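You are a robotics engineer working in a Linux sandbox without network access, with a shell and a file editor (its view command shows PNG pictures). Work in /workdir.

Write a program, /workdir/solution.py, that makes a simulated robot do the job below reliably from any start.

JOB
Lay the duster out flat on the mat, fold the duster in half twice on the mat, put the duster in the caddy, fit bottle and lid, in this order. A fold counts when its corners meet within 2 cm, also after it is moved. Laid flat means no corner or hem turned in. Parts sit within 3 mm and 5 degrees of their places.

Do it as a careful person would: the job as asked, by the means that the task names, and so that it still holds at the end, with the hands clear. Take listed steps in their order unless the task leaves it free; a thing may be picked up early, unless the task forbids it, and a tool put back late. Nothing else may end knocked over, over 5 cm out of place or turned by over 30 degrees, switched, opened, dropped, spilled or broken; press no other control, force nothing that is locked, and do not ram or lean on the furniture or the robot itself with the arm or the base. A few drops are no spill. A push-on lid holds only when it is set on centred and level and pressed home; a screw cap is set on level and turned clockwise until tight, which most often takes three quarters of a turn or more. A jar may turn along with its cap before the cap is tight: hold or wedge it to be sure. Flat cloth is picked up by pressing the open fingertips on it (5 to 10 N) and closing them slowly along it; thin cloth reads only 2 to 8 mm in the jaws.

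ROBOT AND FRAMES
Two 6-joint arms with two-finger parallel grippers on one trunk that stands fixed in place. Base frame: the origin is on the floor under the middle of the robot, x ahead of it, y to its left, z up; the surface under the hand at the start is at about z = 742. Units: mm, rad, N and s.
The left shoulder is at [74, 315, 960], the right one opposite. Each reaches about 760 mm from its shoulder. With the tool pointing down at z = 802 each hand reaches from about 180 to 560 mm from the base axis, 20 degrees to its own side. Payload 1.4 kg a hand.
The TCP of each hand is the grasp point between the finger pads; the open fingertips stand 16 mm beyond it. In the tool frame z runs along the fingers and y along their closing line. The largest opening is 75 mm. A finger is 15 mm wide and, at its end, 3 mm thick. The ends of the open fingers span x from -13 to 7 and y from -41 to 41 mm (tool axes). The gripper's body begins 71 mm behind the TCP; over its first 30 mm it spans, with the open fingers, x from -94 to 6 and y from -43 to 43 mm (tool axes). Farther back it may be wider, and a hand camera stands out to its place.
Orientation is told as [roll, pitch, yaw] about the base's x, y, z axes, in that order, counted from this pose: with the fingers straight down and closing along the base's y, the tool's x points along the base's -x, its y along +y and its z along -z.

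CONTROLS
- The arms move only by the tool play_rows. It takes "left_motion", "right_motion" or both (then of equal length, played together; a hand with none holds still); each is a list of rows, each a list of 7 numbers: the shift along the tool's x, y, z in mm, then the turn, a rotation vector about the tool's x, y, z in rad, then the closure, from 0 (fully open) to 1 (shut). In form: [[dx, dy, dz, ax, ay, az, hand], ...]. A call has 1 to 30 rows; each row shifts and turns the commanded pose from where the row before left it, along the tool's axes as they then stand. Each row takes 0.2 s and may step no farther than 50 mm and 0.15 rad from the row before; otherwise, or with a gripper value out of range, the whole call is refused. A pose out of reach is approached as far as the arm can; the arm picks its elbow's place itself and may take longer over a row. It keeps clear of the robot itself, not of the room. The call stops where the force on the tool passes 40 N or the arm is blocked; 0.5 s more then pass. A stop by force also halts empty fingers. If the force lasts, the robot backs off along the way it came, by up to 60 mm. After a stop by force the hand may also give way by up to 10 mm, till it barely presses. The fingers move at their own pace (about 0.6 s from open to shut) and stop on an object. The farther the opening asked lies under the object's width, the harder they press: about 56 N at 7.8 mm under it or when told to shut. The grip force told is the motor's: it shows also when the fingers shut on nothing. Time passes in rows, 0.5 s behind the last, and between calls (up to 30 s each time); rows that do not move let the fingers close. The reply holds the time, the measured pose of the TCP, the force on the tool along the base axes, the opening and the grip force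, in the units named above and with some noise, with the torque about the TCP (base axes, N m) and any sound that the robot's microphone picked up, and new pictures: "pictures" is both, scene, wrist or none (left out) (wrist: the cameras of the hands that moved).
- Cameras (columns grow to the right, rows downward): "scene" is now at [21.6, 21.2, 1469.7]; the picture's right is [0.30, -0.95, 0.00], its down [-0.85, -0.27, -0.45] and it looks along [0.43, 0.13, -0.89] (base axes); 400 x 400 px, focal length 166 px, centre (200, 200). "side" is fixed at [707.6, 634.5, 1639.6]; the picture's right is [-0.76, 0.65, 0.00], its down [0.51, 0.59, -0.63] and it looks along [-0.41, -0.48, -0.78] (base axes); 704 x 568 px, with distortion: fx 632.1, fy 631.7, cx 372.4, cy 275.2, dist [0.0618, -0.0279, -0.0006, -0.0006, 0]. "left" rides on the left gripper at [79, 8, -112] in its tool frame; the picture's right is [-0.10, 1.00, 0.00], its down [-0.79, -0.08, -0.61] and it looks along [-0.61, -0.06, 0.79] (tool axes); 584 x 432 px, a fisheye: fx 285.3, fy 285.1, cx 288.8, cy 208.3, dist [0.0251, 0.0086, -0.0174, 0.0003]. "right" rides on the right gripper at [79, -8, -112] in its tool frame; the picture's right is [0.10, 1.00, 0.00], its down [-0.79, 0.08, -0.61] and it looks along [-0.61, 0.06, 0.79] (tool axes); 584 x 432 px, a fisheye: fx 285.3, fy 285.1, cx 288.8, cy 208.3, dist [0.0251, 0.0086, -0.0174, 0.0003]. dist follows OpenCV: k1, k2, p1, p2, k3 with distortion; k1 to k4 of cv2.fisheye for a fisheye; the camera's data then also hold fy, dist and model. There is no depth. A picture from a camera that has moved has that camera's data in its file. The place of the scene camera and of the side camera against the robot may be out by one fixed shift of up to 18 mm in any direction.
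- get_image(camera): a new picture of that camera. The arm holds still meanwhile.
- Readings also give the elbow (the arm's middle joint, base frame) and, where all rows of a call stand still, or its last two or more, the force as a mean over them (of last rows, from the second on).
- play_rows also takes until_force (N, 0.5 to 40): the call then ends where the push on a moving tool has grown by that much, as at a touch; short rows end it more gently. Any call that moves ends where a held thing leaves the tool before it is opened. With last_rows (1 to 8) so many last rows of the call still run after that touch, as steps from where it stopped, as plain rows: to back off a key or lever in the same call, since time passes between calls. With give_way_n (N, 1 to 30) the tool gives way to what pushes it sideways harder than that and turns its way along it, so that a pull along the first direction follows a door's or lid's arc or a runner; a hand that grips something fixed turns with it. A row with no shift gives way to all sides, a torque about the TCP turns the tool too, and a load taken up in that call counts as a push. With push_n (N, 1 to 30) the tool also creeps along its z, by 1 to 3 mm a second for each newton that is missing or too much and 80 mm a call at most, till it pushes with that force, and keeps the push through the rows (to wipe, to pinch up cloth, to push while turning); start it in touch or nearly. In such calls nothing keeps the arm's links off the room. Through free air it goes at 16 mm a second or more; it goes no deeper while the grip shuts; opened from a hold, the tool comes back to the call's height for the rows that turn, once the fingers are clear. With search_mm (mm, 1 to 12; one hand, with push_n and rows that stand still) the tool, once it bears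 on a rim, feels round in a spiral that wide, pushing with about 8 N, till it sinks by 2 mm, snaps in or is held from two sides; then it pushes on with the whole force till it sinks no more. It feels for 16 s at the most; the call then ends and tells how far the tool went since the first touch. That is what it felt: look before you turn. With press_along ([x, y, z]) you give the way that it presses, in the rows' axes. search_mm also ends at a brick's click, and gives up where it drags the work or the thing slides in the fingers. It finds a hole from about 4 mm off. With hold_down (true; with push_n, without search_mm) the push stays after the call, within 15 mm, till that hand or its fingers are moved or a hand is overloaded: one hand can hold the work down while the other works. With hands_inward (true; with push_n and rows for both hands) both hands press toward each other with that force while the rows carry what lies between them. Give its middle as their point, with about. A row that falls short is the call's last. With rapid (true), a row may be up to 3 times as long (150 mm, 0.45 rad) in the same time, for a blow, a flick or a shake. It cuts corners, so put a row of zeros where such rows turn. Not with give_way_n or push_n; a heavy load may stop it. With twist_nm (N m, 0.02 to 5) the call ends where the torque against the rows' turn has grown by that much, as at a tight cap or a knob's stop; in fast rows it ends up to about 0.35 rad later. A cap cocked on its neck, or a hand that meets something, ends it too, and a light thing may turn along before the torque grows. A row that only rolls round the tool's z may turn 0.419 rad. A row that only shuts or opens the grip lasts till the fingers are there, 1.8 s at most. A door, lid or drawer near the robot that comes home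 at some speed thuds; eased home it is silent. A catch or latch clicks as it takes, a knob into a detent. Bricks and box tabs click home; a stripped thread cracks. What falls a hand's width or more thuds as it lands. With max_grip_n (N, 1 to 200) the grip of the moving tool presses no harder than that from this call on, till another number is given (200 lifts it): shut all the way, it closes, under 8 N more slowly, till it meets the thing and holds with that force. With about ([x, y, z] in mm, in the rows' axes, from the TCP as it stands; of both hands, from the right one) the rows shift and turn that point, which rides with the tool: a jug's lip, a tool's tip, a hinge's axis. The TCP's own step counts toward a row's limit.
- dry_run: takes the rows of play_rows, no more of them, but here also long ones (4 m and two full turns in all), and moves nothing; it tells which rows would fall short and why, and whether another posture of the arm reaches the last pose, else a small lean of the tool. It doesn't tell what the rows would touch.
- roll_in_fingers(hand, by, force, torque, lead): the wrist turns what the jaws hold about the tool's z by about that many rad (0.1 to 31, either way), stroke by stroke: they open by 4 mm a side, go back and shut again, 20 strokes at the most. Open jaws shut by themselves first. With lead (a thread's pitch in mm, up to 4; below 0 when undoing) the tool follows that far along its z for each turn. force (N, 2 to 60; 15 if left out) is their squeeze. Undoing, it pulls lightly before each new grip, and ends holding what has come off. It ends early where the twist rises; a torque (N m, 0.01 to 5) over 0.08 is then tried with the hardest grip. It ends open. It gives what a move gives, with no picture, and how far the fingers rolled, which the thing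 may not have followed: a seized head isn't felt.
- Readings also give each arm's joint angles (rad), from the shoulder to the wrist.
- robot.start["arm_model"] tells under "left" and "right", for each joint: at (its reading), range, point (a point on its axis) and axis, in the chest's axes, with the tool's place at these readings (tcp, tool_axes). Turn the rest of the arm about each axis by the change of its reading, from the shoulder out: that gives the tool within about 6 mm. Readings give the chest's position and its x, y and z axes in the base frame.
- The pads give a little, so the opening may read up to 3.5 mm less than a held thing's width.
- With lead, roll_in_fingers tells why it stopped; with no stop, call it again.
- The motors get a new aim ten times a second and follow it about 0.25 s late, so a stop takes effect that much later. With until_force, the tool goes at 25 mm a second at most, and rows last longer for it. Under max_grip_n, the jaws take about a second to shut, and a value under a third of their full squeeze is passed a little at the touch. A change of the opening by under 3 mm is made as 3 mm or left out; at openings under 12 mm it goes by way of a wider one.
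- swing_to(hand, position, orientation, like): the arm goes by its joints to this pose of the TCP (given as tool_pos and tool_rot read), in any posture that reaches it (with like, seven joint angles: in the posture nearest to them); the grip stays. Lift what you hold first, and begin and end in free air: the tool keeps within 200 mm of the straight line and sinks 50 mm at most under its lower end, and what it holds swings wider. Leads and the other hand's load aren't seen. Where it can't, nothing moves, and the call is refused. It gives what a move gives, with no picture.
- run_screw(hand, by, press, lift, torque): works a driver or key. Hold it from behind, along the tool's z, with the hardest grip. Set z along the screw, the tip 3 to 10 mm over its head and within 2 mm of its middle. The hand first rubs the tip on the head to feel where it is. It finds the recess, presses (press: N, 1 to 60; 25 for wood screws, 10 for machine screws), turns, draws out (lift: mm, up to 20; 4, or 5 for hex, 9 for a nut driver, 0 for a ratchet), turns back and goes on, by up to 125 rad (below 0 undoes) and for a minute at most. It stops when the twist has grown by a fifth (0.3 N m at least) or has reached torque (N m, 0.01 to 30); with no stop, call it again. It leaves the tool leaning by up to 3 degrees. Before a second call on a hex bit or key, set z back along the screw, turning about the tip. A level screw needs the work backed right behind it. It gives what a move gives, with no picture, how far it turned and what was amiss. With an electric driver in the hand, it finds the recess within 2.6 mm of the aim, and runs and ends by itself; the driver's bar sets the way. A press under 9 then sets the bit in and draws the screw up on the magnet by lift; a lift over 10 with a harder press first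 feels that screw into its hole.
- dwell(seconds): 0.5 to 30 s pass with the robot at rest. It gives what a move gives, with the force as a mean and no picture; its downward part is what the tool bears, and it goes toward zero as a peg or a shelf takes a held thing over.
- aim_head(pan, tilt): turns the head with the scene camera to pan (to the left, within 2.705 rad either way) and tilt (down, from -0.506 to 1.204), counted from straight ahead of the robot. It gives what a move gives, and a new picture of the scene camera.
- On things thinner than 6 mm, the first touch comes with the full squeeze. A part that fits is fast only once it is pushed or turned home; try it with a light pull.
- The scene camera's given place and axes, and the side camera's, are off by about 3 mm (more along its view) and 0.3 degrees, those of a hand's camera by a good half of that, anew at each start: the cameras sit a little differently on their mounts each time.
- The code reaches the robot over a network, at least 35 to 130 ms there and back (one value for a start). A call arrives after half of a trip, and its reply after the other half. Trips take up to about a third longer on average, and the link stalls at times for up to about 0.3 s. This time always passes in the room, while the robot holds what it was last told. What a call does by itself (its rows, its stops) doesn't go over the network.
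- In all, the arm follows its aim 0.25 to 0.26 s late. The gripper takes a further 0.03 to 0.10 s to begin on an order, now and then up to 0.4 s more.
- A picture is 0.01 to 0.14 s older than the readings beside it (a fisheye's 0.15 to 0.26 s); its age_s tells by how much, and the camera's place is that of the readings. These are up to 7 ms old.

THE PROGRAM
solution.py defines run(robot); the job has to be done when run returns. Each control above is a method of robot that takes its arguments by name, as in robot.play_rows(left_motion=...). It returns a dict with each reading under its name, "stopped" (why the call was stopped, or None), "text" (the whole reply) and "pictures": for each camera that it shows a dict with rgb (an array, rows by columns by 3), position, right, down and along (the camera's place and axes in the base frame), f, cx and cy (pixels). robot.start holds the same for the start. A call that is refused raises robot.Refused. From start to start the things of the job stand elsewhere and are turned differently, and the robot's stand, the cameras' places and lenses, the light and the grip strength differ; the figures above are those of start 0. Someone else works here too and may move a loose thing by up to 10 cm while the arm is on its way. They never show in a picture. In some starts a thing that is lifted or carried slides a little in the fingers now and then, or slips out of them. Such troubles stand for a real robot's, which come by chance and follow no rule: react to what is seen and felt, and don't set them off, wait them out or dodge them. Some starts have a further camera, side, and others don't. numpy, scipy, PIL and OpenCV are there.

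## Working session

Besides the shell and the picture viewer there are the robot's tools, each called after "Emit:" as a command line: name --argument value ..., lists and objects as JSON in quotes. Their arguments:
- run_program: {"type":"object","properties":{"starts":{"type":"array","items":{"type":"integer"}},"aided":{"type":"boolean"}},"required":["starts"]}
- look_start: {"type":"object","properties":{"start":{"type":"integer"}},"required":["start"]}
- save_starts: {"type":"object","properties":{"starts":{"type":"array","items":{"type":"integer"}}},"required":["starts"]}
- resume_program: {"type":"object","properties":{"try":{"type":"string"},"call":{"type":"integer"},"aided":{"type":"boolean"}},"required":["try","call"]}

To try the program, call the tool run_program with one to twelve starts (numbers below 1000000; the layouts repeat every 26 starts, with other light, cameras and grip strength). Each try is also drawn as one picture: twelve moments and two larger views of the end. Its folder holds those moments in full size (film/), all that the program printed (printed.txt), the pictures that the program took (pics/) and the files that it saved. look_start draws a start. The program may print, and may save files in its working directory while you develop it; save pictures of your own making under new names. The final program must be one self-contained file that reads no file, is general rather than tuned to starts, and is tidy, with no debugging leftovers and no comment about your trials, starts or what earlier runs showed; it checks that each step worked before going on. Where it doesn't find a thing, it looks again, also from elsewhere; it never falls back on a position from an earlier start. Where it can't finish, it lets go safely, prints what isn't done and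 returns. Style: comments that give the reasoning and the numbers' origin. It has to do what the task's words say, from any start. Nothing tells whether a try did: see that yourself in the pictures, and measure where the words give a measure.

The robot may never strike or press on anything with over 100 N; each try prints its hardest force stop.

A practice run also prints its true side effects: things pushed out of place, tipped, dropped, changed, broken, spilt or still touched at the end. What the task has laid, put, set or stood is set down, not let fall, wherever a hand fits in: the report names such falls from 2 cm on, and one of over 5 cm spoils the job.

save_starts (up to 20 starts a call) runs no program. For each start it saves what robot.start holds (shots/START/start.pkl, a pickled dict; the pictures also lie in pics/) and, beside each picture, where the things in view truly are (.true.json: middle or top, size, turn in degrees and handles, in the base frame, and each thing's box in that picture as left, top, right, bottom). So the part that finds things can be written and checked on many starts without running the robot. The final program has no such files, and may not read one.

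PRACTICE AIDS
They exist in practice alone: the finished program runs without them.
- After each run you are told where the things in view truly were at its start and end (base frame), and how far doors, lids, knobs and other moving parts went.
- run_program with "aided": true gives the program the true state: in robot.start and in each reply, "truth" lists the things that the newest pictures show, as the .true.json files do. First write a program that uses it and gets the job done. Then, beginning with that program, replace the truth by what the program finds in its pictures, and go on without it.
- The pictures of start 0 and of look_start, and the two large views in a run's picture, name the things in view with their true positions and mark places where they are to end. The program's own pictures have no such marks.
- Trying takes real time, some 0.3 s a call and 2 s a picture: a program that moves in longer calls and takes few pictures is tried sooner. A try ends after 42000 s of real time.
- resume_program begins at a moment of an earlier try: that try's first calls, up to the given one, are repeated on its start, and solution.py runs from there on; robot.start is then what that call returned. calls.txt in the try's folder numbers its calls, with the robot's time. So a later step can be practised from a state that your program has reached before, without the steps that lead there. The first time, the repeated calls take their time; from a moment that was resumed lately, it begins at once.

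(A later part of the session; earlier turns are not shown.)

View /workdir/v/a.png

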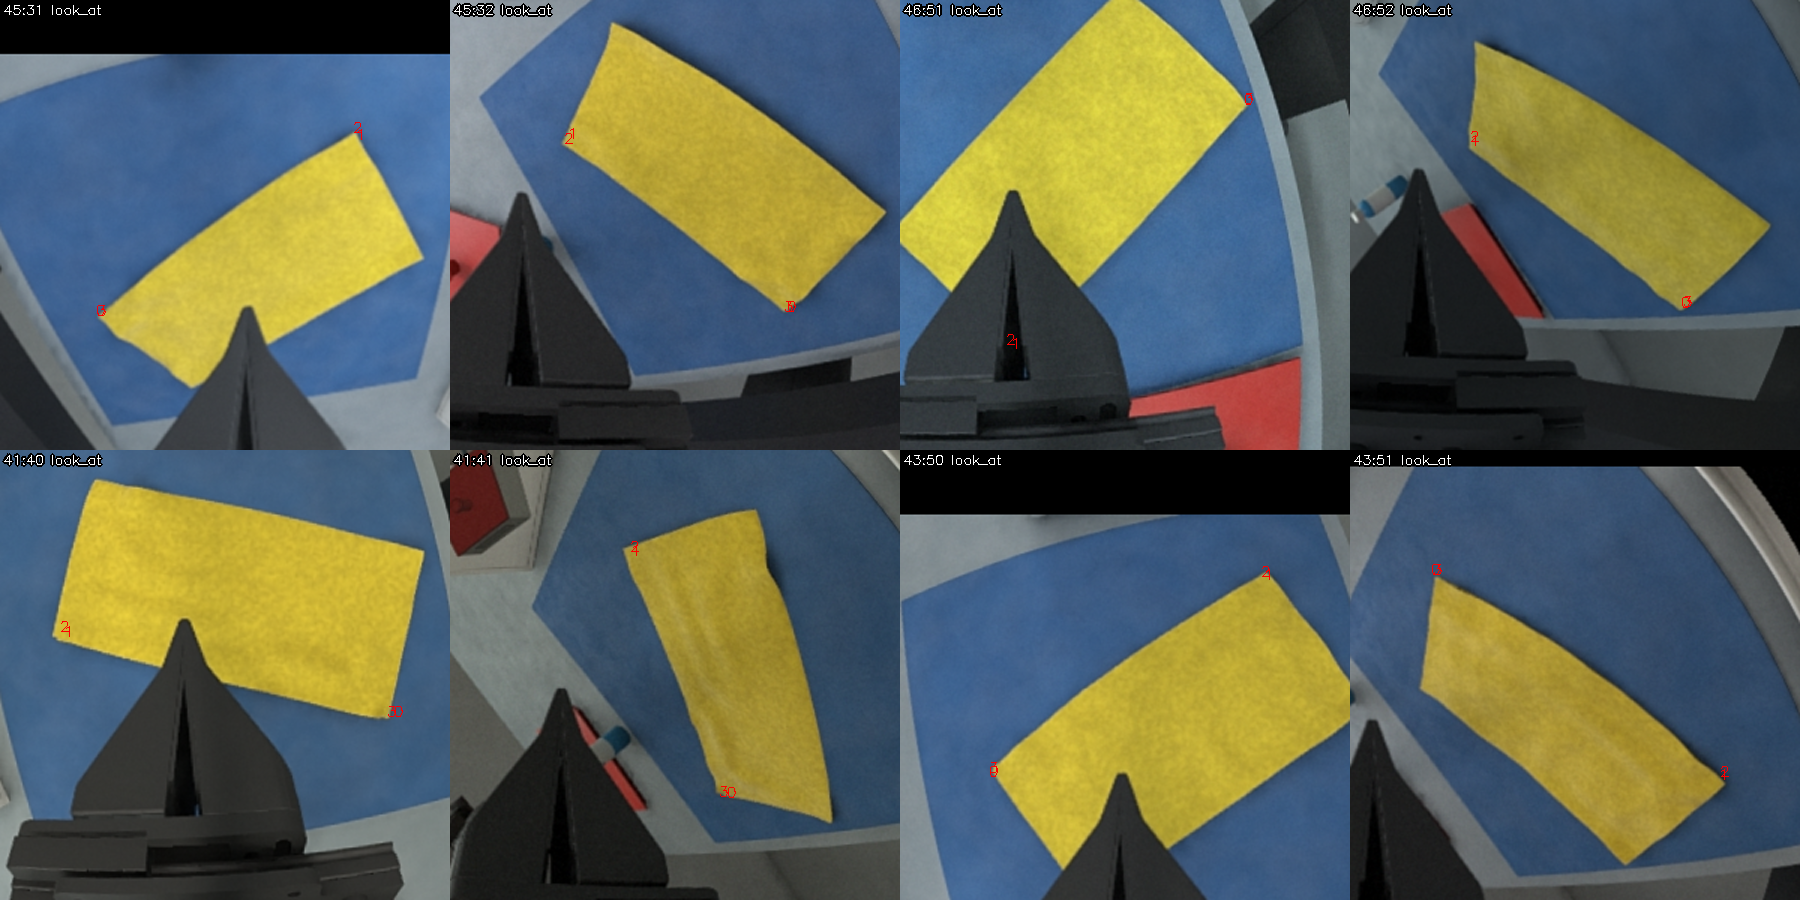

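```bash
cd /workdir && cat src/p08_opening.py
```

```text
# ----------------------------------------------------------------------------
# Opening the duster out
# ----------------------------------------------------------------------------

def work_square(rig):
    """Where the duster is laid out: well on the mat, and as near both arms as that allows."""
    return Square(rig.floor.nearest((410, 0), DUSTER / 2 + 22), rig.floor.yaw, DUSTER / 2)


def shake(rig, hands):
    """Flaps the hanging duster to and fro; folds that only friction keeps fall open."""
    beats = [(-35, 70), (35, 0), (-35, 70), (35, 0), (-35, 70), (0, 0)]
    rig.follow([poses_of(rig.shifted(hands, at(ahead * rig.floor.axes[0], up))) for ahead, up in np.repeat(beats, 2, axis=0)],
               still=4, rapid=True)


def draw_out(rig, hand):
    """Lifts the duster by one hand and trails it across the mat, ending low and still holding it."""
    floor, stance = rig.floor, rig.arms[hand].stance
    near, wide = max(floor.local(np.array([310.0, 0.0]))[0], -150), SIDE[hand] * (floor.half[1] - 30)
    start, end, middle = floor.place((near + 150, -wide)), floor.place((near, wide)), work_square(rig).centre
    park(rig, [OTHER[hand]])

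    def over(place, height, yaw, most=1.8, pitch=0.0):
        return {hand: Stance(at(place, MAT_Z + height), wrist_yaw(hand, place, yaw, most), pitch)}

    # It is lifted over the middle of the mat, where a slip does no harm. Its diagonal is 417 mm.
    rig.line((over((stance.tips[:2] + middle) / 2, max(200, stance.tips[2] - MAT_Z), stance.yaw), 35), (over(middle, 425, stance.yaw, 0.8), 40))
    if hand in holding(rig):
        shake(rig, [hand])
        back = heading(start - end)
        rig.line((over(start, 425, back, 0.3), 40), still=1)
        # At the end the hand leans away from the duster, to make room for the other.
        rig.line((over(start + 100 * unit(end - start), 385, back, 0.5), 30), (over(end, 70, back, 1.0, 0.6), 30))


class Spreading(TwoHands):
    """The way in which both hands, from these stances, lift the duster, stretch it and lay it down.

    `overhang` tells how far the held hem is beyond each hand's jaws."""

    TOP = DUSTER + 20

    def __init__(self, rig, stances, body, grips=None):
        super().__init__(stances)
        self.rig, self.floor = rig, rig.floor
        self.twist = wrap(self.floor.yaw + np.pi / 2 - self.line)
        # The held hem is drawn away from the robot or toward it, whichever keeps the same
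        # face up: turning the duster over would twist the corners in the jaws.
        self.way = 1 if cross2(along(self.line), body - self.middle) > -25 else -1
        self.overhang = dict.fromkeys(SIDE, 20.0)
        if grips:
            out = -self.way * left_of(unit((grips["left"].spot.tip - grips["right"].spot.tip)[:2]))
            self.overhang = {hand: np.clip(grip.overhang(out), 10, 62) for hand, grip in grips.items()}
        beyond = np.mean([*self.overhang.values()])
        # Along the mat: the duster ends 22 mm inside its edge, or where the hands can still stand upright.
        # A run of 400 mm drags the free hem 100 mm, as far as the arms' reach and the leaflet allow.
        origin = self.floor.local(np.zeros(2))[0]
        edge = self.floor.half[0] - 22
        self.end = self.way * np.clip(self.way * (origin + 395) + 130, DUSTER - edge - beyond, edge - beyond)
        self.start = np.clip(self.end - 400 * self.way, origin + 200, min(MAT_HALF + 15, origin + 720))
        self.hang = np.clip(self.start, origin + 300, origin + 480)
        self.length = DUSTER - beyond

    def over(self, middle, height, twist, width):
        """Hands that are near each other lean apart."""
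        inward = -0.6 * ramp(width, 280, 170) * along(self.line + twist)
        return {hand: stance.swung(SIDE[hand] * inward) for hand, stance in super().over(middle, height, twist, width).items()}

    def hold_at(self, ahead, height, width):
        """The hold so far along the mat; a wide one moves toward the mat's middle."""
        play = max(self.floor.half[1] - 22 - max(width, DUSTER) / 2, 0)
        middle = self.floor.place((ahead, np.clip(self.floor.local(np.zeros(2))[1], -play, play)))
        return self.over(middle, height, self.twist, width)

    def lift(self):
        width = max(self.width - 12, min(self.width, 220), 160)
        top = self.hold_at(self.hang, self.TOP, width)
        centre = (top["left"].tips + top["right"].tips)[:2] / 2
        return [(self.over(self.middle + (centre - self.middle) * share, height, share * self.twist, width), 35)
                for share, height in ((0.1, 120), (0.4, 220), (0.8, 290))] + [(top, 35)]

    def landing(self, width):
        """The stances at the end, and how far the hands must turn against the duster to have them."""
        ends, cost = self.hold_at(self.end, 3, width), 0.0
        for hand, stance in ends.items():
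            stance = stance.moved(at(self.way * (DUSTER - self.length - self.overhang[hand]) * self.floor.axes[0], 0))
            found = stances_at(self.rig, hand, stance.tips, [stance.yaw], [stance.pitch] if width < 220 else PITCHES)
            ends[hand] = found[0][1] if found else stance
            cost += abs(wrap(ends[hand].yaw - bearing(hand, stance.tips)) - self.yaw(hand, stance.tips, self.twist)) + (not found)
        if self.rig.stance_gap(ends) < 0:
            return self.hold_at(self.end, 5, width), cost + 1
        return ends, cost

    def is_clear(self):
        return all(self.rig.stance_gap(stances) > -8 for stances in straight(self.stances, self.lift()))

    def stretch(self):
        """Parts the hands until the soft arms stay behind their command, and tells the width.

        While it is less than a hem's, they pull harder: a fold may be all that holds."""
        arms = self.rig.arms
        width = norm(arms["left"].stance.tips - arms["right"].stance.tips)
        while width < DUSTER * np.sqrt(2) and len(holding(self.rig)) == 2:
            width += 22
            self.rig.line((self.hold_at(self.hang, self.TOP, width), 12), still=1)
            reached = norm(arms["left"].tips() - arms["right"].tips())
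            if width - reached > (13 if reached > 245 else 32):
                return max(reached - (4 if reached > 245 else 10), 150)
        return width

    def run(self):
        rig, way = self.rig, self.way
        rig.line(*self.lift())
        width = self.stretch()
        if len(holding(rig)) < 2:
            return
        if DEV.get('shake'): rig.line((self.hold_at(self.hang, self.TOP, width - 8), 12)); shake(rig, SIDE) #DEV
        dev_look(rig, [], 'hang') #DEV
        ends, cost = self.landing(width)
        back, out = at(-way * self.floor.axes[0], 0), at(self.floor.axes[1], 0)
        flap = max(DUSTER - self.length - 21, 20)    # what hangs over in front, beyond the top of the pinched loop
        recoil = DEV['recoil'] * flap
        say('lay way', way, 'start', float(self.start), 'end', float(self.end), 'twist', self.twist, 'width', width, 'overhang', np.array([*self.overhang.values()]), 'cost', float(cost), 'recoil', float(recoil)) #DEV

        def near_end(behind, height, inward=0.0):
            return {hand: s.moved(behind * back + height * UP - inward * SIDE[hand] * out) for hand, s in ends.items()}

        # The free hem meets the mat while the hands move on, so it trails instead of curling under.
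        # For the same reason the hands back up as the held hem comes down.
        legs = [(near_end(0, flap + 22), 30), (near_end(0, flap - 6), 10), (near_end(recoil, 2, 2), 6)]
        if not recoil: legs = [(near_end(45, 28), 30), (near_end(10, 10), 15), (near_end(0, 0, 3), 6)] #DEV
        rig.line((self.hold_at(self.start, self.length + 20, width), 30),
                 (self.hold_at(self.start + 120 * way, self.length - 45, width), 26), *legs)
        let_go(rig, SIDE)


def best_pair(rig, duster, least, pinched):
    """Grips for both hands on what is most likely one hem, or None if no pair is worth `least`.

    Once the duster lies fairly open, only a hem of full length has both its corners free. The
    corners that were `pinched` last are better left to hang and trail, which smooths them."""
    pairs, fairly_open = [], ramp(duster.spread, 0.55, 0.7)
    for i, a in enumerate(duster.corners[:5]):
        for b in duster.corners[i + 1:9]:
            length = norm(a.tip - b.tip)
            worth = a.quality * (0.35 + 0.65 * ramp(b.quality, 0, 0.8))
            worth *= 0.3 + 0.7 * ramp(duster.bulge(a.tip, b.tip), 30, 12)
            worth *= 0.15 + 0.85 * ramp(length, 170 + 65 * fairly_open, 265 + 18 * fairly_open) * ramp(length, 330, 307)
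            worth *= (1 - 0.15 * fairly_open) ** sum(norm(c.tip[:2] - place[:2]) < 75 for c in (a, b) for place in pinched)
            if worth > least and 200 < length < 370:
                pairs += [(worth, a, b), (worth, b, a)]
    best = least, None
    for worth, left, right in sorted(pairs, key=lambda p: -p[0]):
        if worth <= best[0] or left.tip[1] < right.tip[1] - 110:
            continue
        choices = [{"left": a, "right": b} for a in spot_grips(rig, "left", left, toward=(right.tip - left.tip)[:2])[:7]
                   for b in spot_grips(rig, "right", right, toward=(left.tip - right.tip)[:2])[:7]]
        for grips in sorted(choices, key=lambda grips: grips["left"].cost + grips["right"].cost)[:18]:
            spreading = Spreading(rig, {hand: grip.shut() for hand, grip in grips.items()}, duster.centre, grips)
            value = worth * np.exp(-0.1 * (grips["left"].cost + grips["right"].cost) - 0.06 * abs(spreading.twist))
            if value > best[0]:
                value *= np.exp(-0.25 * spreading.landing(260)[1])
            if value > best[0] and grips_gap(rig, grips) > 0 and spreading.is_clear():
                best = value, grips
    say('pair', best[0], least) #DEV
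    return best[1]


def best_first_grip(rig, duster, hem):
    """One hand's grip on the likeliest corner, or on its longer hem; the hand on the mat's side trails it out more easily."""
    best = 0.0, None
    for corner in duster.corners[:6]:
        longer = int(np.argmax(corner.runs))
        spot = corner.hem_spot(longer, min(corner.runs[longer] - 25, 110)) if hem and corner.runs[longer] > 75 else corner
        for hand in SIDE:
            for grip in spot_grips(rig, hand, spot)[:1]:
                value = corner.quality * np.exp(-0.25 * grip.cost + SIDE[hand] * (rig.mat.centre[1] - 40) / 500)
                best = max(best, (value, {hand: grip}), key=lambda b: b[0])
    return best[1]


def best_second_grip(rig, hand, duster):
    """The free hand's grip on the trailed-out duster: the held corner's neighbour, if that shows.

    The opposite corner would give two stacked triangles, so a point on one of its hems is taken instead.
    If the duster is still a lump, its far end will do, as the stretch opens it."""
    held, best = rig.arms[OTHER[hand]].stance, (0.0, None)
    end = duster.border[np.argmax(np.linalg.norm(duster.border - held.tips[:2], axis=1))]
    spots = [(0.03, Spot(end, unit(end - held.tips[:2]), duster.eye))]
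    for corner in duster.corners[:8]:
        length = norm(corner.tip - held.tips)
        if length > 335:
            spots.append((0.15 * corner.quality, corner))
            spots += [(corner.quality * (0.3 + 0.6 * ramp(run, 75, 155)), corner.hem_spot(hem, min(run - 25, 130)))
                      for hem, run in enumerate(corner.runs) if run >= 75]
        elif length > 130:
            neighbour = ramp(length, 215, 245) * ramp(length, 305, 280)
            spots.append((corner.quality * (0.2 + 0.4 * ramp(length, 130, 205) + 1.6 * neighbour), corner))
    for worth, spot in sorted(spots, key=lambda s: -s[0]):
        for grip in spot_grips(rig, hand, spot)[:8] if worth > best[0] else []:
            spreading = Spreading(rig, {hand: grip.shut(), OTHER[hand]: held}, duster.centre)
            if grips_gap(rig, {hand: grip}) > 0 and spreading.is_clear():
                best = max(best, (worth * np.exp(-0.15 * grip.cost), {hand: grip}), key=lambda b: b[0])
                break
    say('second', best[0], [(round(float(w), 2), int(norm(s.tip - held.tips))) for w, s in spots]) #DEV
    return best[1]


def fetch(rig):
    """Finds the duster in the caddy or anywhere on the table, and trails it back onto the mat."""
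    def finder(view, place):
        try:
            duster = Duster([view], place.centre, 230)
        except Failed:
            return None
        return duster if rig.mat.local(duster.centre)[0] < MAT_HALF else None   # the leaflet shows a duster too

    duster = search(rig, "duster", finder, [Square(rig.caddy.centre, 0, 150)] + table_places(rig, -1))
    others = [box for name, (box, _) in rig.room.items() if name not in ("caddy", "lid")]
    contour = duster.border.astype(np.float32)

    def worth(place):
        """Well inside its outline, and clear of the caddy's walls and the other things."""
        clear = min(abs(rig.caddy.outside(place)), *(box.distance(place) for box in others))
        return min(cv2.pointPolygonTest(contour, place, True), 30) + min(clear, 55) - 0.02 * norm(place - duster.centre)

    place = np.array(max(product(*np.linspace(contour.min(0), contour.max(0), 21).T), key=worth), float)
    hand = "left" if place[1] > 0 else "right"
    park(rig, [OTHER[hand]])
    grip = Grip(None, Stance(at(place, MAT_Z + 3), bearing(hand, place)), 44, np.zeros(2), 0)
    if pinch(rig, {hand: grip}):
        rig.line(({hand: rig.arms[hand].stance.raised_to(MAT_Z + 380)}, 30))
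        draw_out(rig, hand)
        set_down(rig)


def spread_once(rig, duster, stuck, pinched):
    """One round of opening the duster out. Every round tends to free more of its hem and corners."""
    best = duster.corners[0].quality if duster.corners else 0
    least = max(best * (0.2 - 0.17 * ramp(duster.spread, 0.4, 0.8)), 0.02)
    grips = None if stuck else best_pair(rig, duster, least, pinched)
    if grips is None:
        grips = best_first_grip(rig, duster, hem=stuck % 2 == 0 and stuck > 0)
        if grips is None:
            raise Failed("no corner of the duster is in reach")
        park(rig, [hand for hand in SIDE if hand not in grips])
    hands = take_hold(rig, grips)
    if len(hands) == 1:
        draw_out(rig, hands[0])
        free = OTHER[hands[0]]
        if hands[0] in holding(rig):
            duster = survey(rig, [free], Square(work_square(rig).place((-20, 30 * SIDE[free])), 0, 150), 380)
            grips = duster and best_second_grip(rig, free, duster)
            if grips is not None:
                take_hold(rig, grips)
    if len(holding(rig)) == 2:
        grips = {hand: arm.grip for hand, arm in rig.arms.items()} if len(hands) == 2 else None
        Spreading(rig, {hand: arm.stance for hand, arm in rig.arms.items()}, duster.centre, grips).run()
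    # With one hand left on it, it is trailed out and set down rather than dropped.
    for hand in holding(rig):
        if rig.arms[hand].stance.tips[2] > MAT_Z + 100:
            draw_out(rig, hand)
    set_down(rig)


class Hem:
    """One of the four sides of a duster that lies roughly square, from its outline's farthest points."""

    def __init__(self, duster, tips, index):
        a, b, c, d = np.roll(tips, -index, axis=0)
        self.ends, self.way, self.lack = (a, b), unit(b - a), DUSTER - norm(b - a)
        self.out, self.bulge = -left_of(self.way), duster.bulge(a, b)
        self.slack = DUSTER - (norm(c - b) + norm(a - d)) / 2   # what the duster lacks behind this hem


def hems_of(duster, mat):
    tips = duster.tips(duster.rectangle(mat.axes[0]))
    return [Hem(duster, tips, index) for index in range(4)]


def iron(rig, hem, outward):
    """Shut fingertips press on both corners of a hem, drag it outward and then pull it taut.

    That draws out ridges and pleats, and makes none of its own, as a pinch would."""
    ends = [(end + 15 * side * hem.way - 13 * hem.out, -side * hem.way) for end, side in zip(hem.ends, (1, -1))]
    outward = np.clip(rig.floor.room(hem.ends, hem.out) - 16, 0, outward)
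    best = np.inf, None, None
    for order in (dict(zip(SIDE, ends)), dict(zip(SIDE, ends[::-1]))):
        legs = [{hand: outward * hem.out + 5 * apart for hand, (_, apart) in order.items()},
                {hand: 6 * hem.out + (14 + np.clip(hem.lack, 0, 70) / 2) * apart for hand, (_, apart) in order.items()}]
        found = [stances_at(rig, hand, at(place, MAT_Z + 2), bearing(hand, place) + np.array([0, 1.3, -1.3]))[:4]
                 for hand, (place, _) in order.items()]
        for (cost_left, left), (cost_right, right) in product(*found):
            starts = rig.kept_apart({"left": left, "right": right})
            cost = cost_left + cost_right + 2 * norm(starts["left"].pointing() - left.pointing())
            steps = [{hand: s.moved(at(sum(leg[hand] for leg in legs[:done]) + np.zeros(2), height)) for hand, s in starts.items()}
                     for done, height in ((0, 60), (0, 0), (1, 0), (2, 0))]
            if cost < best[0] and rig.stance_gap(*steps) > -3:
                best = cost, starts, legs
    cost, starts, legs = best
    say('IRON', *hem.ends, 'lack', hem.lack, 'bulge', hem.bulge, 'slack', float(hem.slack), 'outward', float(outward), 'cost', float(cost)) #DEV
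    if starts is None:
        return False
    for arm in rig.arms.values():
        arm.closure = 1.0
    rig.swing({hand: s.moved(60 * UP) for hand, s in starts.items()})
    rig.line(({hand: s.moved(12 * UP) for hand, s in starts.items()}, 20), still=1)
    rig.settle(SIDE, tries=1)
    rig.line((starts, 10))
    rig.press(SIDE, DEV['iron'])
    say('  on', *[x for h, a in rig.arms.items() for x in (a.tips() - starts[h].tips, a.force)]) #DEV
    rig.slide(legs, DEV['iron'])
    say('  off', *[x for h, a in rig.arms.items() for x in (a.tips() - a.stance.tips, a.force)]) #DEV
    rise(rig, SIDE)
    return True


def lies_flat(duster, mat):
    """A corner or hem that is turned in shortens a side or bends it, and so does a pleat."""
    hems = hems_of(duster, mat)
    say('flat?', 'lack', np.array([h.lack for h in hems]), 'bulge', np.array([h.bulge for h in hems]), 'out', float(mat.outside(duster.border).max()), 'yaw', heading(hems[0].way)) #DEV
    return not duster.unseen and all(hem.lack < 10 and hem.bulge < 8 for hem in hems) and mat.outside(duster.border).max() < 0


class Opener:
    """Chooses the next step toward a flat duster, and remembers what has been tried."""

    def __init__(self, rig):
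        self.rig = rig
        self.before, self.stuck = 0.0, 0
        self.pinched, self.ironed = [], []     # where the hands last held it; the ways it has been ironed since

    def hems_to_iron(self, duster):
        """The hem that was held comes first, as the slack lies there; then the worst of the others."""
        hems = hems_of(duster, self.rig.mat)
        if duster.spread < 0.7 or max(max(hem.lack, 1.5 * hem.bulge) for hem in hems) > 95 or len(self.ironed) >= 4:
            return
        for hem in hems:
            hem.done = sum(hem.out @ way > 0.7 for way in self.ironed)
            hem.held = bool(self.pinched) and hem.out @ unit(np.mean(self.pinched, axis=0)[:2] - duster.centre) > 0.7
            hem.off = 8 - self.rig.floor.room(duster.border, -hem.out)
        for hem in hems:
            if hem.held and not hem.done and max(hem.slack, hem.lack, hem.bulge) > 7:
                yield hem, max(hem.slack + 12, hem.off + 10, 15)
        for hem in hems: #DEV
            if DEV['drag'] and hem.slack > 14 and not hem.done and any(h.held and h.out @ hem.out < -0.7 for h in hems): yield hem, 2 * hem.slack + 25 #DEV
        for hem in sorted(hems, key=lambda hem: -hem.lack - hem.bulge):
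            if not hem.done and (hem.lack > 7 or hem.bulge > 6 or hem.off > 4):
                yield hem, max(hem.bulge + 8, hem.off + 10)

    def step(self, duster):
        for hem, outward in self.hems_to_iron(duster):
            self.ironed.append(hem.out)
            if iron(self.rig, hem, outward):
                return
        # A round that opened nothing would only repeat itself: two layers were pinched as one.
        failed = duster.spread < min(self.before + 0.03, 0.62) or abs(duster.spread - self.before) < 0.004
        self.stuck, self.before, self.ironed = self.stuck + failed, 0.0 if failed else duster.spread, []
        spread_once(self.rig, duster, self.stuck * failed, self.pinched)
        self.pinched = [arm.tips() for arm in self.rig.arms.values()]
```

```bash
cd /workdir && cat src/p06_cloth_sight.py; grep -h "SHORT\|FAILED\|tight" runs/014_start*/dev.txt | grep -v "no hold on the folded\|bottle is no" | cut -c1-330
```

```text
# ----------------------------------------------------------------------------
# Seeing the duster
# ----------------------------------------------------------------------------

DUSTER = 295.0          # its side, as it measures when flat
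CLOTH_Z = MAT_Z + 2     # where its hems lie


def borders(mask, origin):
    """The outer border of each part of a map: anticlockwise, a point to each mm."""
    contours, _ = cv2.findContours(mask.astype(np.uint8), cv2.RETR_EXTERNAL, cv2.CHAIN_APPROX_NONE)
    for contour in sorted(contours, key=cv2.contourArea, reverse=True):
        if cv2.contourArea(contour) < 300:
            break
        points = ndimage.gaussian_filter1d(contour[:, 0, ::-1] + origin, 1.0, axis=0, mode="wrap")
        if np.sum(cross2(points, np.roll(points, -1, axis=0))) < 0:
            points = points[::-1]
        points = np.vstack([points, points[:1]])
        way = np.r_[0, np.cumsum(np.linalg.norm(np.diff(points, axis=0), axis=1))]
        yield np.c_[tuple(np.interp(np.arange(0, way[-1]), way, points[:, k]) for k in (0, 1))]


class Spot:
    """A point of the duster's outline, the way out of the cloth there, and where it was seen from.

    A `raised` one, such as a fold's edge, is placed only roughly by a single picture."""

    def __init__(self, tip, out, eye=None, raised=False):
        self.tip, self.out, self.eye, self.raised = at(tip, CLOTH_Z), out, eye, raised


class Corner(Spot):
    """A point that juts out of the duster's outline."""

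    def __init__(self, border, index, eye):
        steps, ways, feet, self.runs, self.hems = np.arange(1, 200), [], [], [], []
        for side in (1, -1):
            edge = border[(index + side * steps) % len(border)]
            foot, way = edge[4:24].mean(0), unit(edge[14:24].mean(0) - edge[4:14].mean(0))
            straight = (np.abs(cross2(way, edge - foot)) < 2 + 0.08 * steps) & ((edge - foot) @ way > 0.9 * steps - 20)
            self.runs.append(int(np.argmin(np.r_[straight, False])))
            self.hems.append(edge)
            ways.append(way)
            feet.append(foot)
        self.ways = ways    # along its two hems; the cloth is on the first one's left and the second one's right
        self.angle = float(np.arccos(np.clip(ways[0] @ ways[1], -1, 1)))
        super().__init__(border[index], unit([ways[0][1] - ways[1][1], ways[1][0] - ways[0][0]] - ways[0] - ways[1]), eye)
        self.apex = feet[0] + ways[0] * cross2(feet[1] - feet[0], ways[1]) / max(cross2(ways[0], ways[1]), 0.1)
        self.blunt = norm(self.apex - border[index])
        self.creases = 0.0

    def hem_spot(self, hem, distance):
        edge = self.hems[hem]
        way = unit(edge[distance + 20] - edge[distance - 20])
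        return Spot(edge[distance], left_of(way) * (1 if hem else -1), self.eye)

    def rate(self):
        """0 to 1: how much it looks like a true corner that lies free.

        Those are square, sharp, smooth, and their hems run straight for a while.
        A fold that meets a hem looks much the same, but shows a crease or a round tip."""
        square = 0.25 + 0.75 * min(ramp(self.angle, 2.3, 1.75), 0.5 + 0.5 * ramp(self.angle, 0.8, 1.25))
        sharp = 0.3 + 0.7 * ramp(self.blunt * np.sin(self.angle / 2), 5.5, 2.5)
        free = 0.25 + 0.45 * ramp(min(self.runs), 20, 60) + 0.3 * ramp(max(self.runs), 40, 130)
        self.quality = square * sharp * free * (0.45 + 0.55 * ramp(self.creases, 0.05, 0.02))


class Sighting:
    """The duster in one picture, as a map of the mat's plane with 1 mm to a cell."""

    def __init__(self, view, centre, half):
        cells = np.arange(-half, half + 1.0)
        grid = np.stack(np.meshgrid(centre[0] + cells, centre[1] + cells, [CLOTH_Z], indexing="ij"), -1)[:, :, 0]
        uv = view.project(grid).reshape(len(cells), len(cells), 2).astype(np.float32)

        def mapped(image):
            return cv2.remap(image.astype(np.float32), uv, None, cv2.INTER_LINEAR)

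        self.origin, inside = grid[0, 0, :2], view.inside(uv)
        self.cloth = inside & (mapped(view.yellowness()) > 0.11)
        self.hidden = ~inside | (mapped(view.covered & ~view.yellow() & ~view.blue()) > 0.5)
        self.hidden &= ndimage.binary_dilation(ndimage.binary_erosion(self.hidden, iterations=3), iterations=4)
        self.blind = ndimage.binary_dilation(self.hidden, iterations=4)
        self.cloth = ndimage.binary_fill_holes(self.cloth)
        shade = cv2.GaussianBlur(np.log(mapped(view.smooth[..., :2].sum(2)) + 10), (0, 0), 1.5)
        slope = np.hypot(*np.gradient(shade))
        within = ndimage.binary_erosion(self.cloth, iterations=6)
        self.corners = []
        for border in borders(self.cloth, self.origin):
            ahead, behind = np.roll(border, -14, axis=0) - border, border - np.roll(border, 14, axis=0)
            bend = np.arctan2(cross2(behind, ahead), np.sum(behind * ahead, axis=1))
            for index in np.flatnonzero((bend > 0.5) & (bend == ndimage.maximum_filter1d(bend, 25, mode="wrap"))):
                if self.blind[self.cell(border[(index + np.arange(-10, 11)) % len(border)])].any():
                    continue
                corner = Corner(border, index, view.p)
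                near = within & (np.linalg.norm(grid - corner.tip, axis=2) < 42)
                corner.creases = float(np.percentile(slope[near], 95)) if near.any() else 1.0
                corner.rate()
                self.corners.append(corner)

    def cell(self, points):
        index = np.clip(np.round(np.asarray(points)[..., :2] - self.origin).astype(int), 0, len(self.cloth) - 1)
        return index[..., 0], index[..., 1]


def meeting(eyes, points):
    """Where the rays from the eyes through the points pass nearest to each other, and by how much they miss."""
    across = [np.eye(3) - np.outer(*[unit(p - eye)] * 2) for eye, p in zip(eyes, points)]
    spot = np.linalg.solve(sum(across) + 1e-9 * np.eye(3), sum(a @ eye for a, eye in zip(across, eyes)))
    return spot, 2 * max(norm(a @ (spot - eye)) for a, eye in zip(across, eyes))


class Duster:
    """What one or two pictures tell of the duster: outline, area and corners."""

    def __init__(self, views, centre, half=MAT_HALF + 90):
        sightings = [Sighting(view, centre, half) for view in views]
        # A raised part hides some mat behind it, but another piece for each camera.
        mask = np.any([s.cloth for s in sightings], axis=0) & np.all([s.cloth | s.blind for s in sightings], axis=0)
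        parts = blobs(mask, 2500)
        if not parts:
            raise Failed("the duster was not found")
        first, last, self.eye = sightings[0], sightings[-1], views[0].p
        self.border = next(borders(parts[0], first.origin))
        self.spread = parts[0].sum() / DUSTER**2
        self.centre = np.argwhere(parts[0]).mean(0) + first.origin
        self.unseen = int(np.sum(first.blind[first.cell(self.border)] & last.blind[last.cell(self.border)]))
        self.corners, left_over = [], sorted(last.corners if last is not first else [], key=lambda c: -c.quality)
        for corner in sorted(first.corners, key=lambda c: -c.quality):
            for twin in left_over:
                spot, miss = meeting((corner.eye, twin.eye), (corner.tip, twin.tip))
                if miss < 6 and MAT_Z - 10 < spot[2] < MAT_Z + 50 and corner.out @ twin.out > 0.7:
                    left_over.remove(twin)
                    corner.tip, corner.out = spot, unit(corner.out + twin.out)
                    # What stands off the mat mostly has other layers under it.
                    corner.quality = (corner.quality + twin.quality) / 2 * (0.5 + 0.5 * ramp(spot[2], 775, 752))
                    break
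            else:
                corner.quality *= 0.9 if last is first or last.blind[last.cell(corner.tip)] else 0.4
            self.corners.append(corner)
        for corner in left_over:
            corner.quality *= 0.9 if first.blind[first.cell(corner.tip)] else 0.4
        self.corners = [c for c in self.corners + left_over
                        if np.linalg.norm(self.border - c.tip[:2], axis=1).min() < 22]
        self.corners.sort(key=lambda c: -c.quality)

    def rectangle(self, way):
        """The rectangle that its outline follows best, with its first axis nearest to this direction."""
        centre, size, angle = cv2.minAreaRect(self.border.astype(np.float32))
        turns = int(np.round(wrap(heading(way) - np.radians(angle)) / (np.pi / 2)))
        first = np.r_[centre, np.radians(angle) + turns * np.pi / 2, np.roll(size, turns) / 2]
        x = least_squares(lambda x: Square(x[:2], x[2], x[3:]).outside(self.border), first,
                          loss="soft_l1", f_scale=2, x_scale=[1, 1, 0.01, 1, 1]).x
        return Square(x[:2], x[2], x[3:])

    def tips(self, box):
        """The points of its outline that reach farthest toward the corners of this rectangle."""
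        return np.array([self.border[np.argmax(self.border @ way)] for way in Square((0, 0), box.yaw, 1).corners()])

    def bulge(self, a, b):
        """How far the outline strays from the straight line between two of its points."""
        i, j = sorted(int(np.argmin(np.linalg.norm(self.border - p[:2], axis=1))) for p in (a, b))
        arcs = self.border[i:j + 1], np.vstack([self.border[j:], self.border[:i + 1]])
        return min(float(np.abs(cross2(unit((b - a)[:2]), arc - a[:2])).max()) for arc in arcs)
[127 295s] SHORT [] gap 171.55 [[-0.308, 0.119, 2.44, 0.414, 1.059, -1.115], [0.713, 1.175, 0.917, 0.626, 1.126, -0.649]]
[230 536s] FAILED the duster is no longer where it was
[244 568s] SHORT [] gap 492.16 [[0.22, 1.312, 0.621, 0.883, 1.704, 0.274], [-0.403, -0.126, 1.942, 1.196, 1.52, -0.411]]
[306 669s] SHORT ["row 1 (row 1: the arm can't take that pose from this posture; short by 0.0 mm and 0.087 rad)"] gap 106.48 [[0.709, 0.415, 1.134, 0.98, 1.676, -1.405], [0.481, 0.515, 2.202, -0.12, 1.234, -0.542]]
[306 669s] FAILED right hand out of reach, approached as far as the arm can
[143 314s] SHORT ['row 15 (row 15: the arm would meet the other arm; short by 4.0 mm and 0.017 rad)'] gap 5.24 [[0.945, 0.928, 1.114, 1.074, 1.549, 1.259], [0.354, 1.074, 0.819, 0.972, 1.586, 0.01]]
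[143 314s] FAILED right hand out of reach, approached as far as the arm can
[145 316s] SHORT ['row 1 (row 1: the arm would meet the other arm; short by 28.0 mm and 0.017 rad)'] gap 7.07 [[0.951, 0.929, 1.099, 1.103, 1.565, 1.258], [0.353, 1.054, 0.83, 1.009, 1.6, -0.016]]
[145 316s] FAILED retreat left hand out of reach, approached as far as the arm can
[109 238s] SHORT ['row 14 (row 14: the arm would meet the other arm; short by 9.0 mm and 0.052 rad)'] gap 10.67 [[0.188, 0.906, 1.135, 1.076, 1.526, 0.083], [1.166, 1.116, 0.738, 1.163, 1.544, -0.039]]
[109 238s] FAILED left hand out of reach, approached as far as the arm can
[111 241s] SHORT ['row 1 (row 1: the arm would meet the other arm; short by 31.0 mm and 0.017 rad)'] gap 6.98 [[0.187, 0.902, 1.053, 1.153, 1.538, 0.061], [1.17, 1.116, 0.707, 1.192, 1.548, -0.008]]
[111 241s] FAILED retreat right hand out of reach, approached as far as the arm can
[113 243s] SHORT ['row 1 (row 1: the arm would meet the other arm; short by 28.0 mm and 0.017 rad)'] gap 7.15 [[0.183, 0.883, 0.947, 1.285, 1.54, 0.052], [1.17, 1.121, 0.683, 1.221, 1.553, -0.008]]
[113 243s] FAILED retreat right hand out of reach, approached as far as the arm can
[115 245s] SHORT ['row 1 (row 1: the arm would meet the other arm; short by 31.0 mm and 0.017 rad)'] gap 5.25 [[0.183, 0.882, 0.947, 1.284, 1.539, 0.05], [1.17, 1.116, 0.669, 1.237, 1.553, -0.008]]
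[115 245s] FAILED retreat right hand out of reach, approached as far as the arm can
[117 247s] SHORT ['row 1 (row 1: the arm would meet the other arm; short by 35.0 mm and 0.017 rad)'] gap 5.09 [[0.182, 0.884, 0.941, 1.287, 1.539, 0.049], [1.17, 1.117, 0.668, 1.24, 1.552, -0.008]]
[117 247s] FAILED retreat right hand out of reach, approached as far as the arm can
[300 604s] SHORT [] gap 323.29 [[0.594, 0.771, 1.346, 0.904, 1.559, 0.085], [-0.396, -0.095, 1.917, 1.185, 1.517, -0.389]]
[300 604s] FAILED stopped in row 17 (left hand): the held thing left the tool; the commanded pose is now the measured one
[325 636s] SHORT [] gap 214.61 [[-0.421, -0.107, 1.924, 1.174, 1.505, -0.353], [0.767, 0.744, 1.024, 1.039, 1.53, -0.018]]
[325 636s] FAILED stopped in row 11 (right hand): the held thing left the tool; the commanded pose is now the measured one
[130 285s] SHORT ['row 24 (row 24: the arm would meet the other arm; short by 8.0 mm and 0.0 rad)'] gap 5.65 [[0.225, 1.086, 0.775, 1.258, 1.62, 1.272], [0.967, 1.068, 0.826, 1.268, 1.532, 1.158]]
[130 285s] FAILED left hand out of reach, approached as far as the arm can
[132 287s] SHORT ['row 1 (row 1: the arm would meet the other arm; short by 15.0 mm and 0.017 rad)'] gap 5.22 [[0.227, 1.085, 0.753, 1.273, 1.625, 1.286], [0.967, 1.074, 0.808, 1.285, 1.534, 1.166]]
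[132 287s] FAILED retreat right hand out of reach, approached as far as the arm can
[134 290s] SHORT ['row 1 (row 1: the arm would meet the other arm; short by 14.0 mm and 0.0 rad)'] gap 1.96 [[0.232, 1.088, 0.665, 1.351, 1.627, 1.292], [0.968, 1.074, 0.781, 1.308, 1.534, 1.166]]
[134 290s] FAILED retreat right hand out of reach, approached as far as the arm can
[136 292s] SHORT ['row 1 (row 1: the arm would meet the other arm; short by 10.0 mm and 0.052 rad)', 'row 1 (row 1: the arm would meet the other arm; short by 13.0 mm and 0.0 rad)'] gap 3.54 [[0.231, 1.082, 0.674, 1.348, 1.626, 1.294], [0.968, 1.076, 0.778, 1.314, 1.534, 1.166]]
[136 292s] FAILED retreat left hand out of reach, approached as far as the arm can
[138 294s] SHORT [] gap 3.33 [[0.23, 1.085, 0.668, 1.352, 1.626, 1.293], [0.966, 1.073, 0.781, 1.313, 1.533, 1.167]]
[138 294s] FAILED retreat stopped in row 1 (left hand): the arm was blocked (forearm on the other arm); the commanded pose is now the measured one
```

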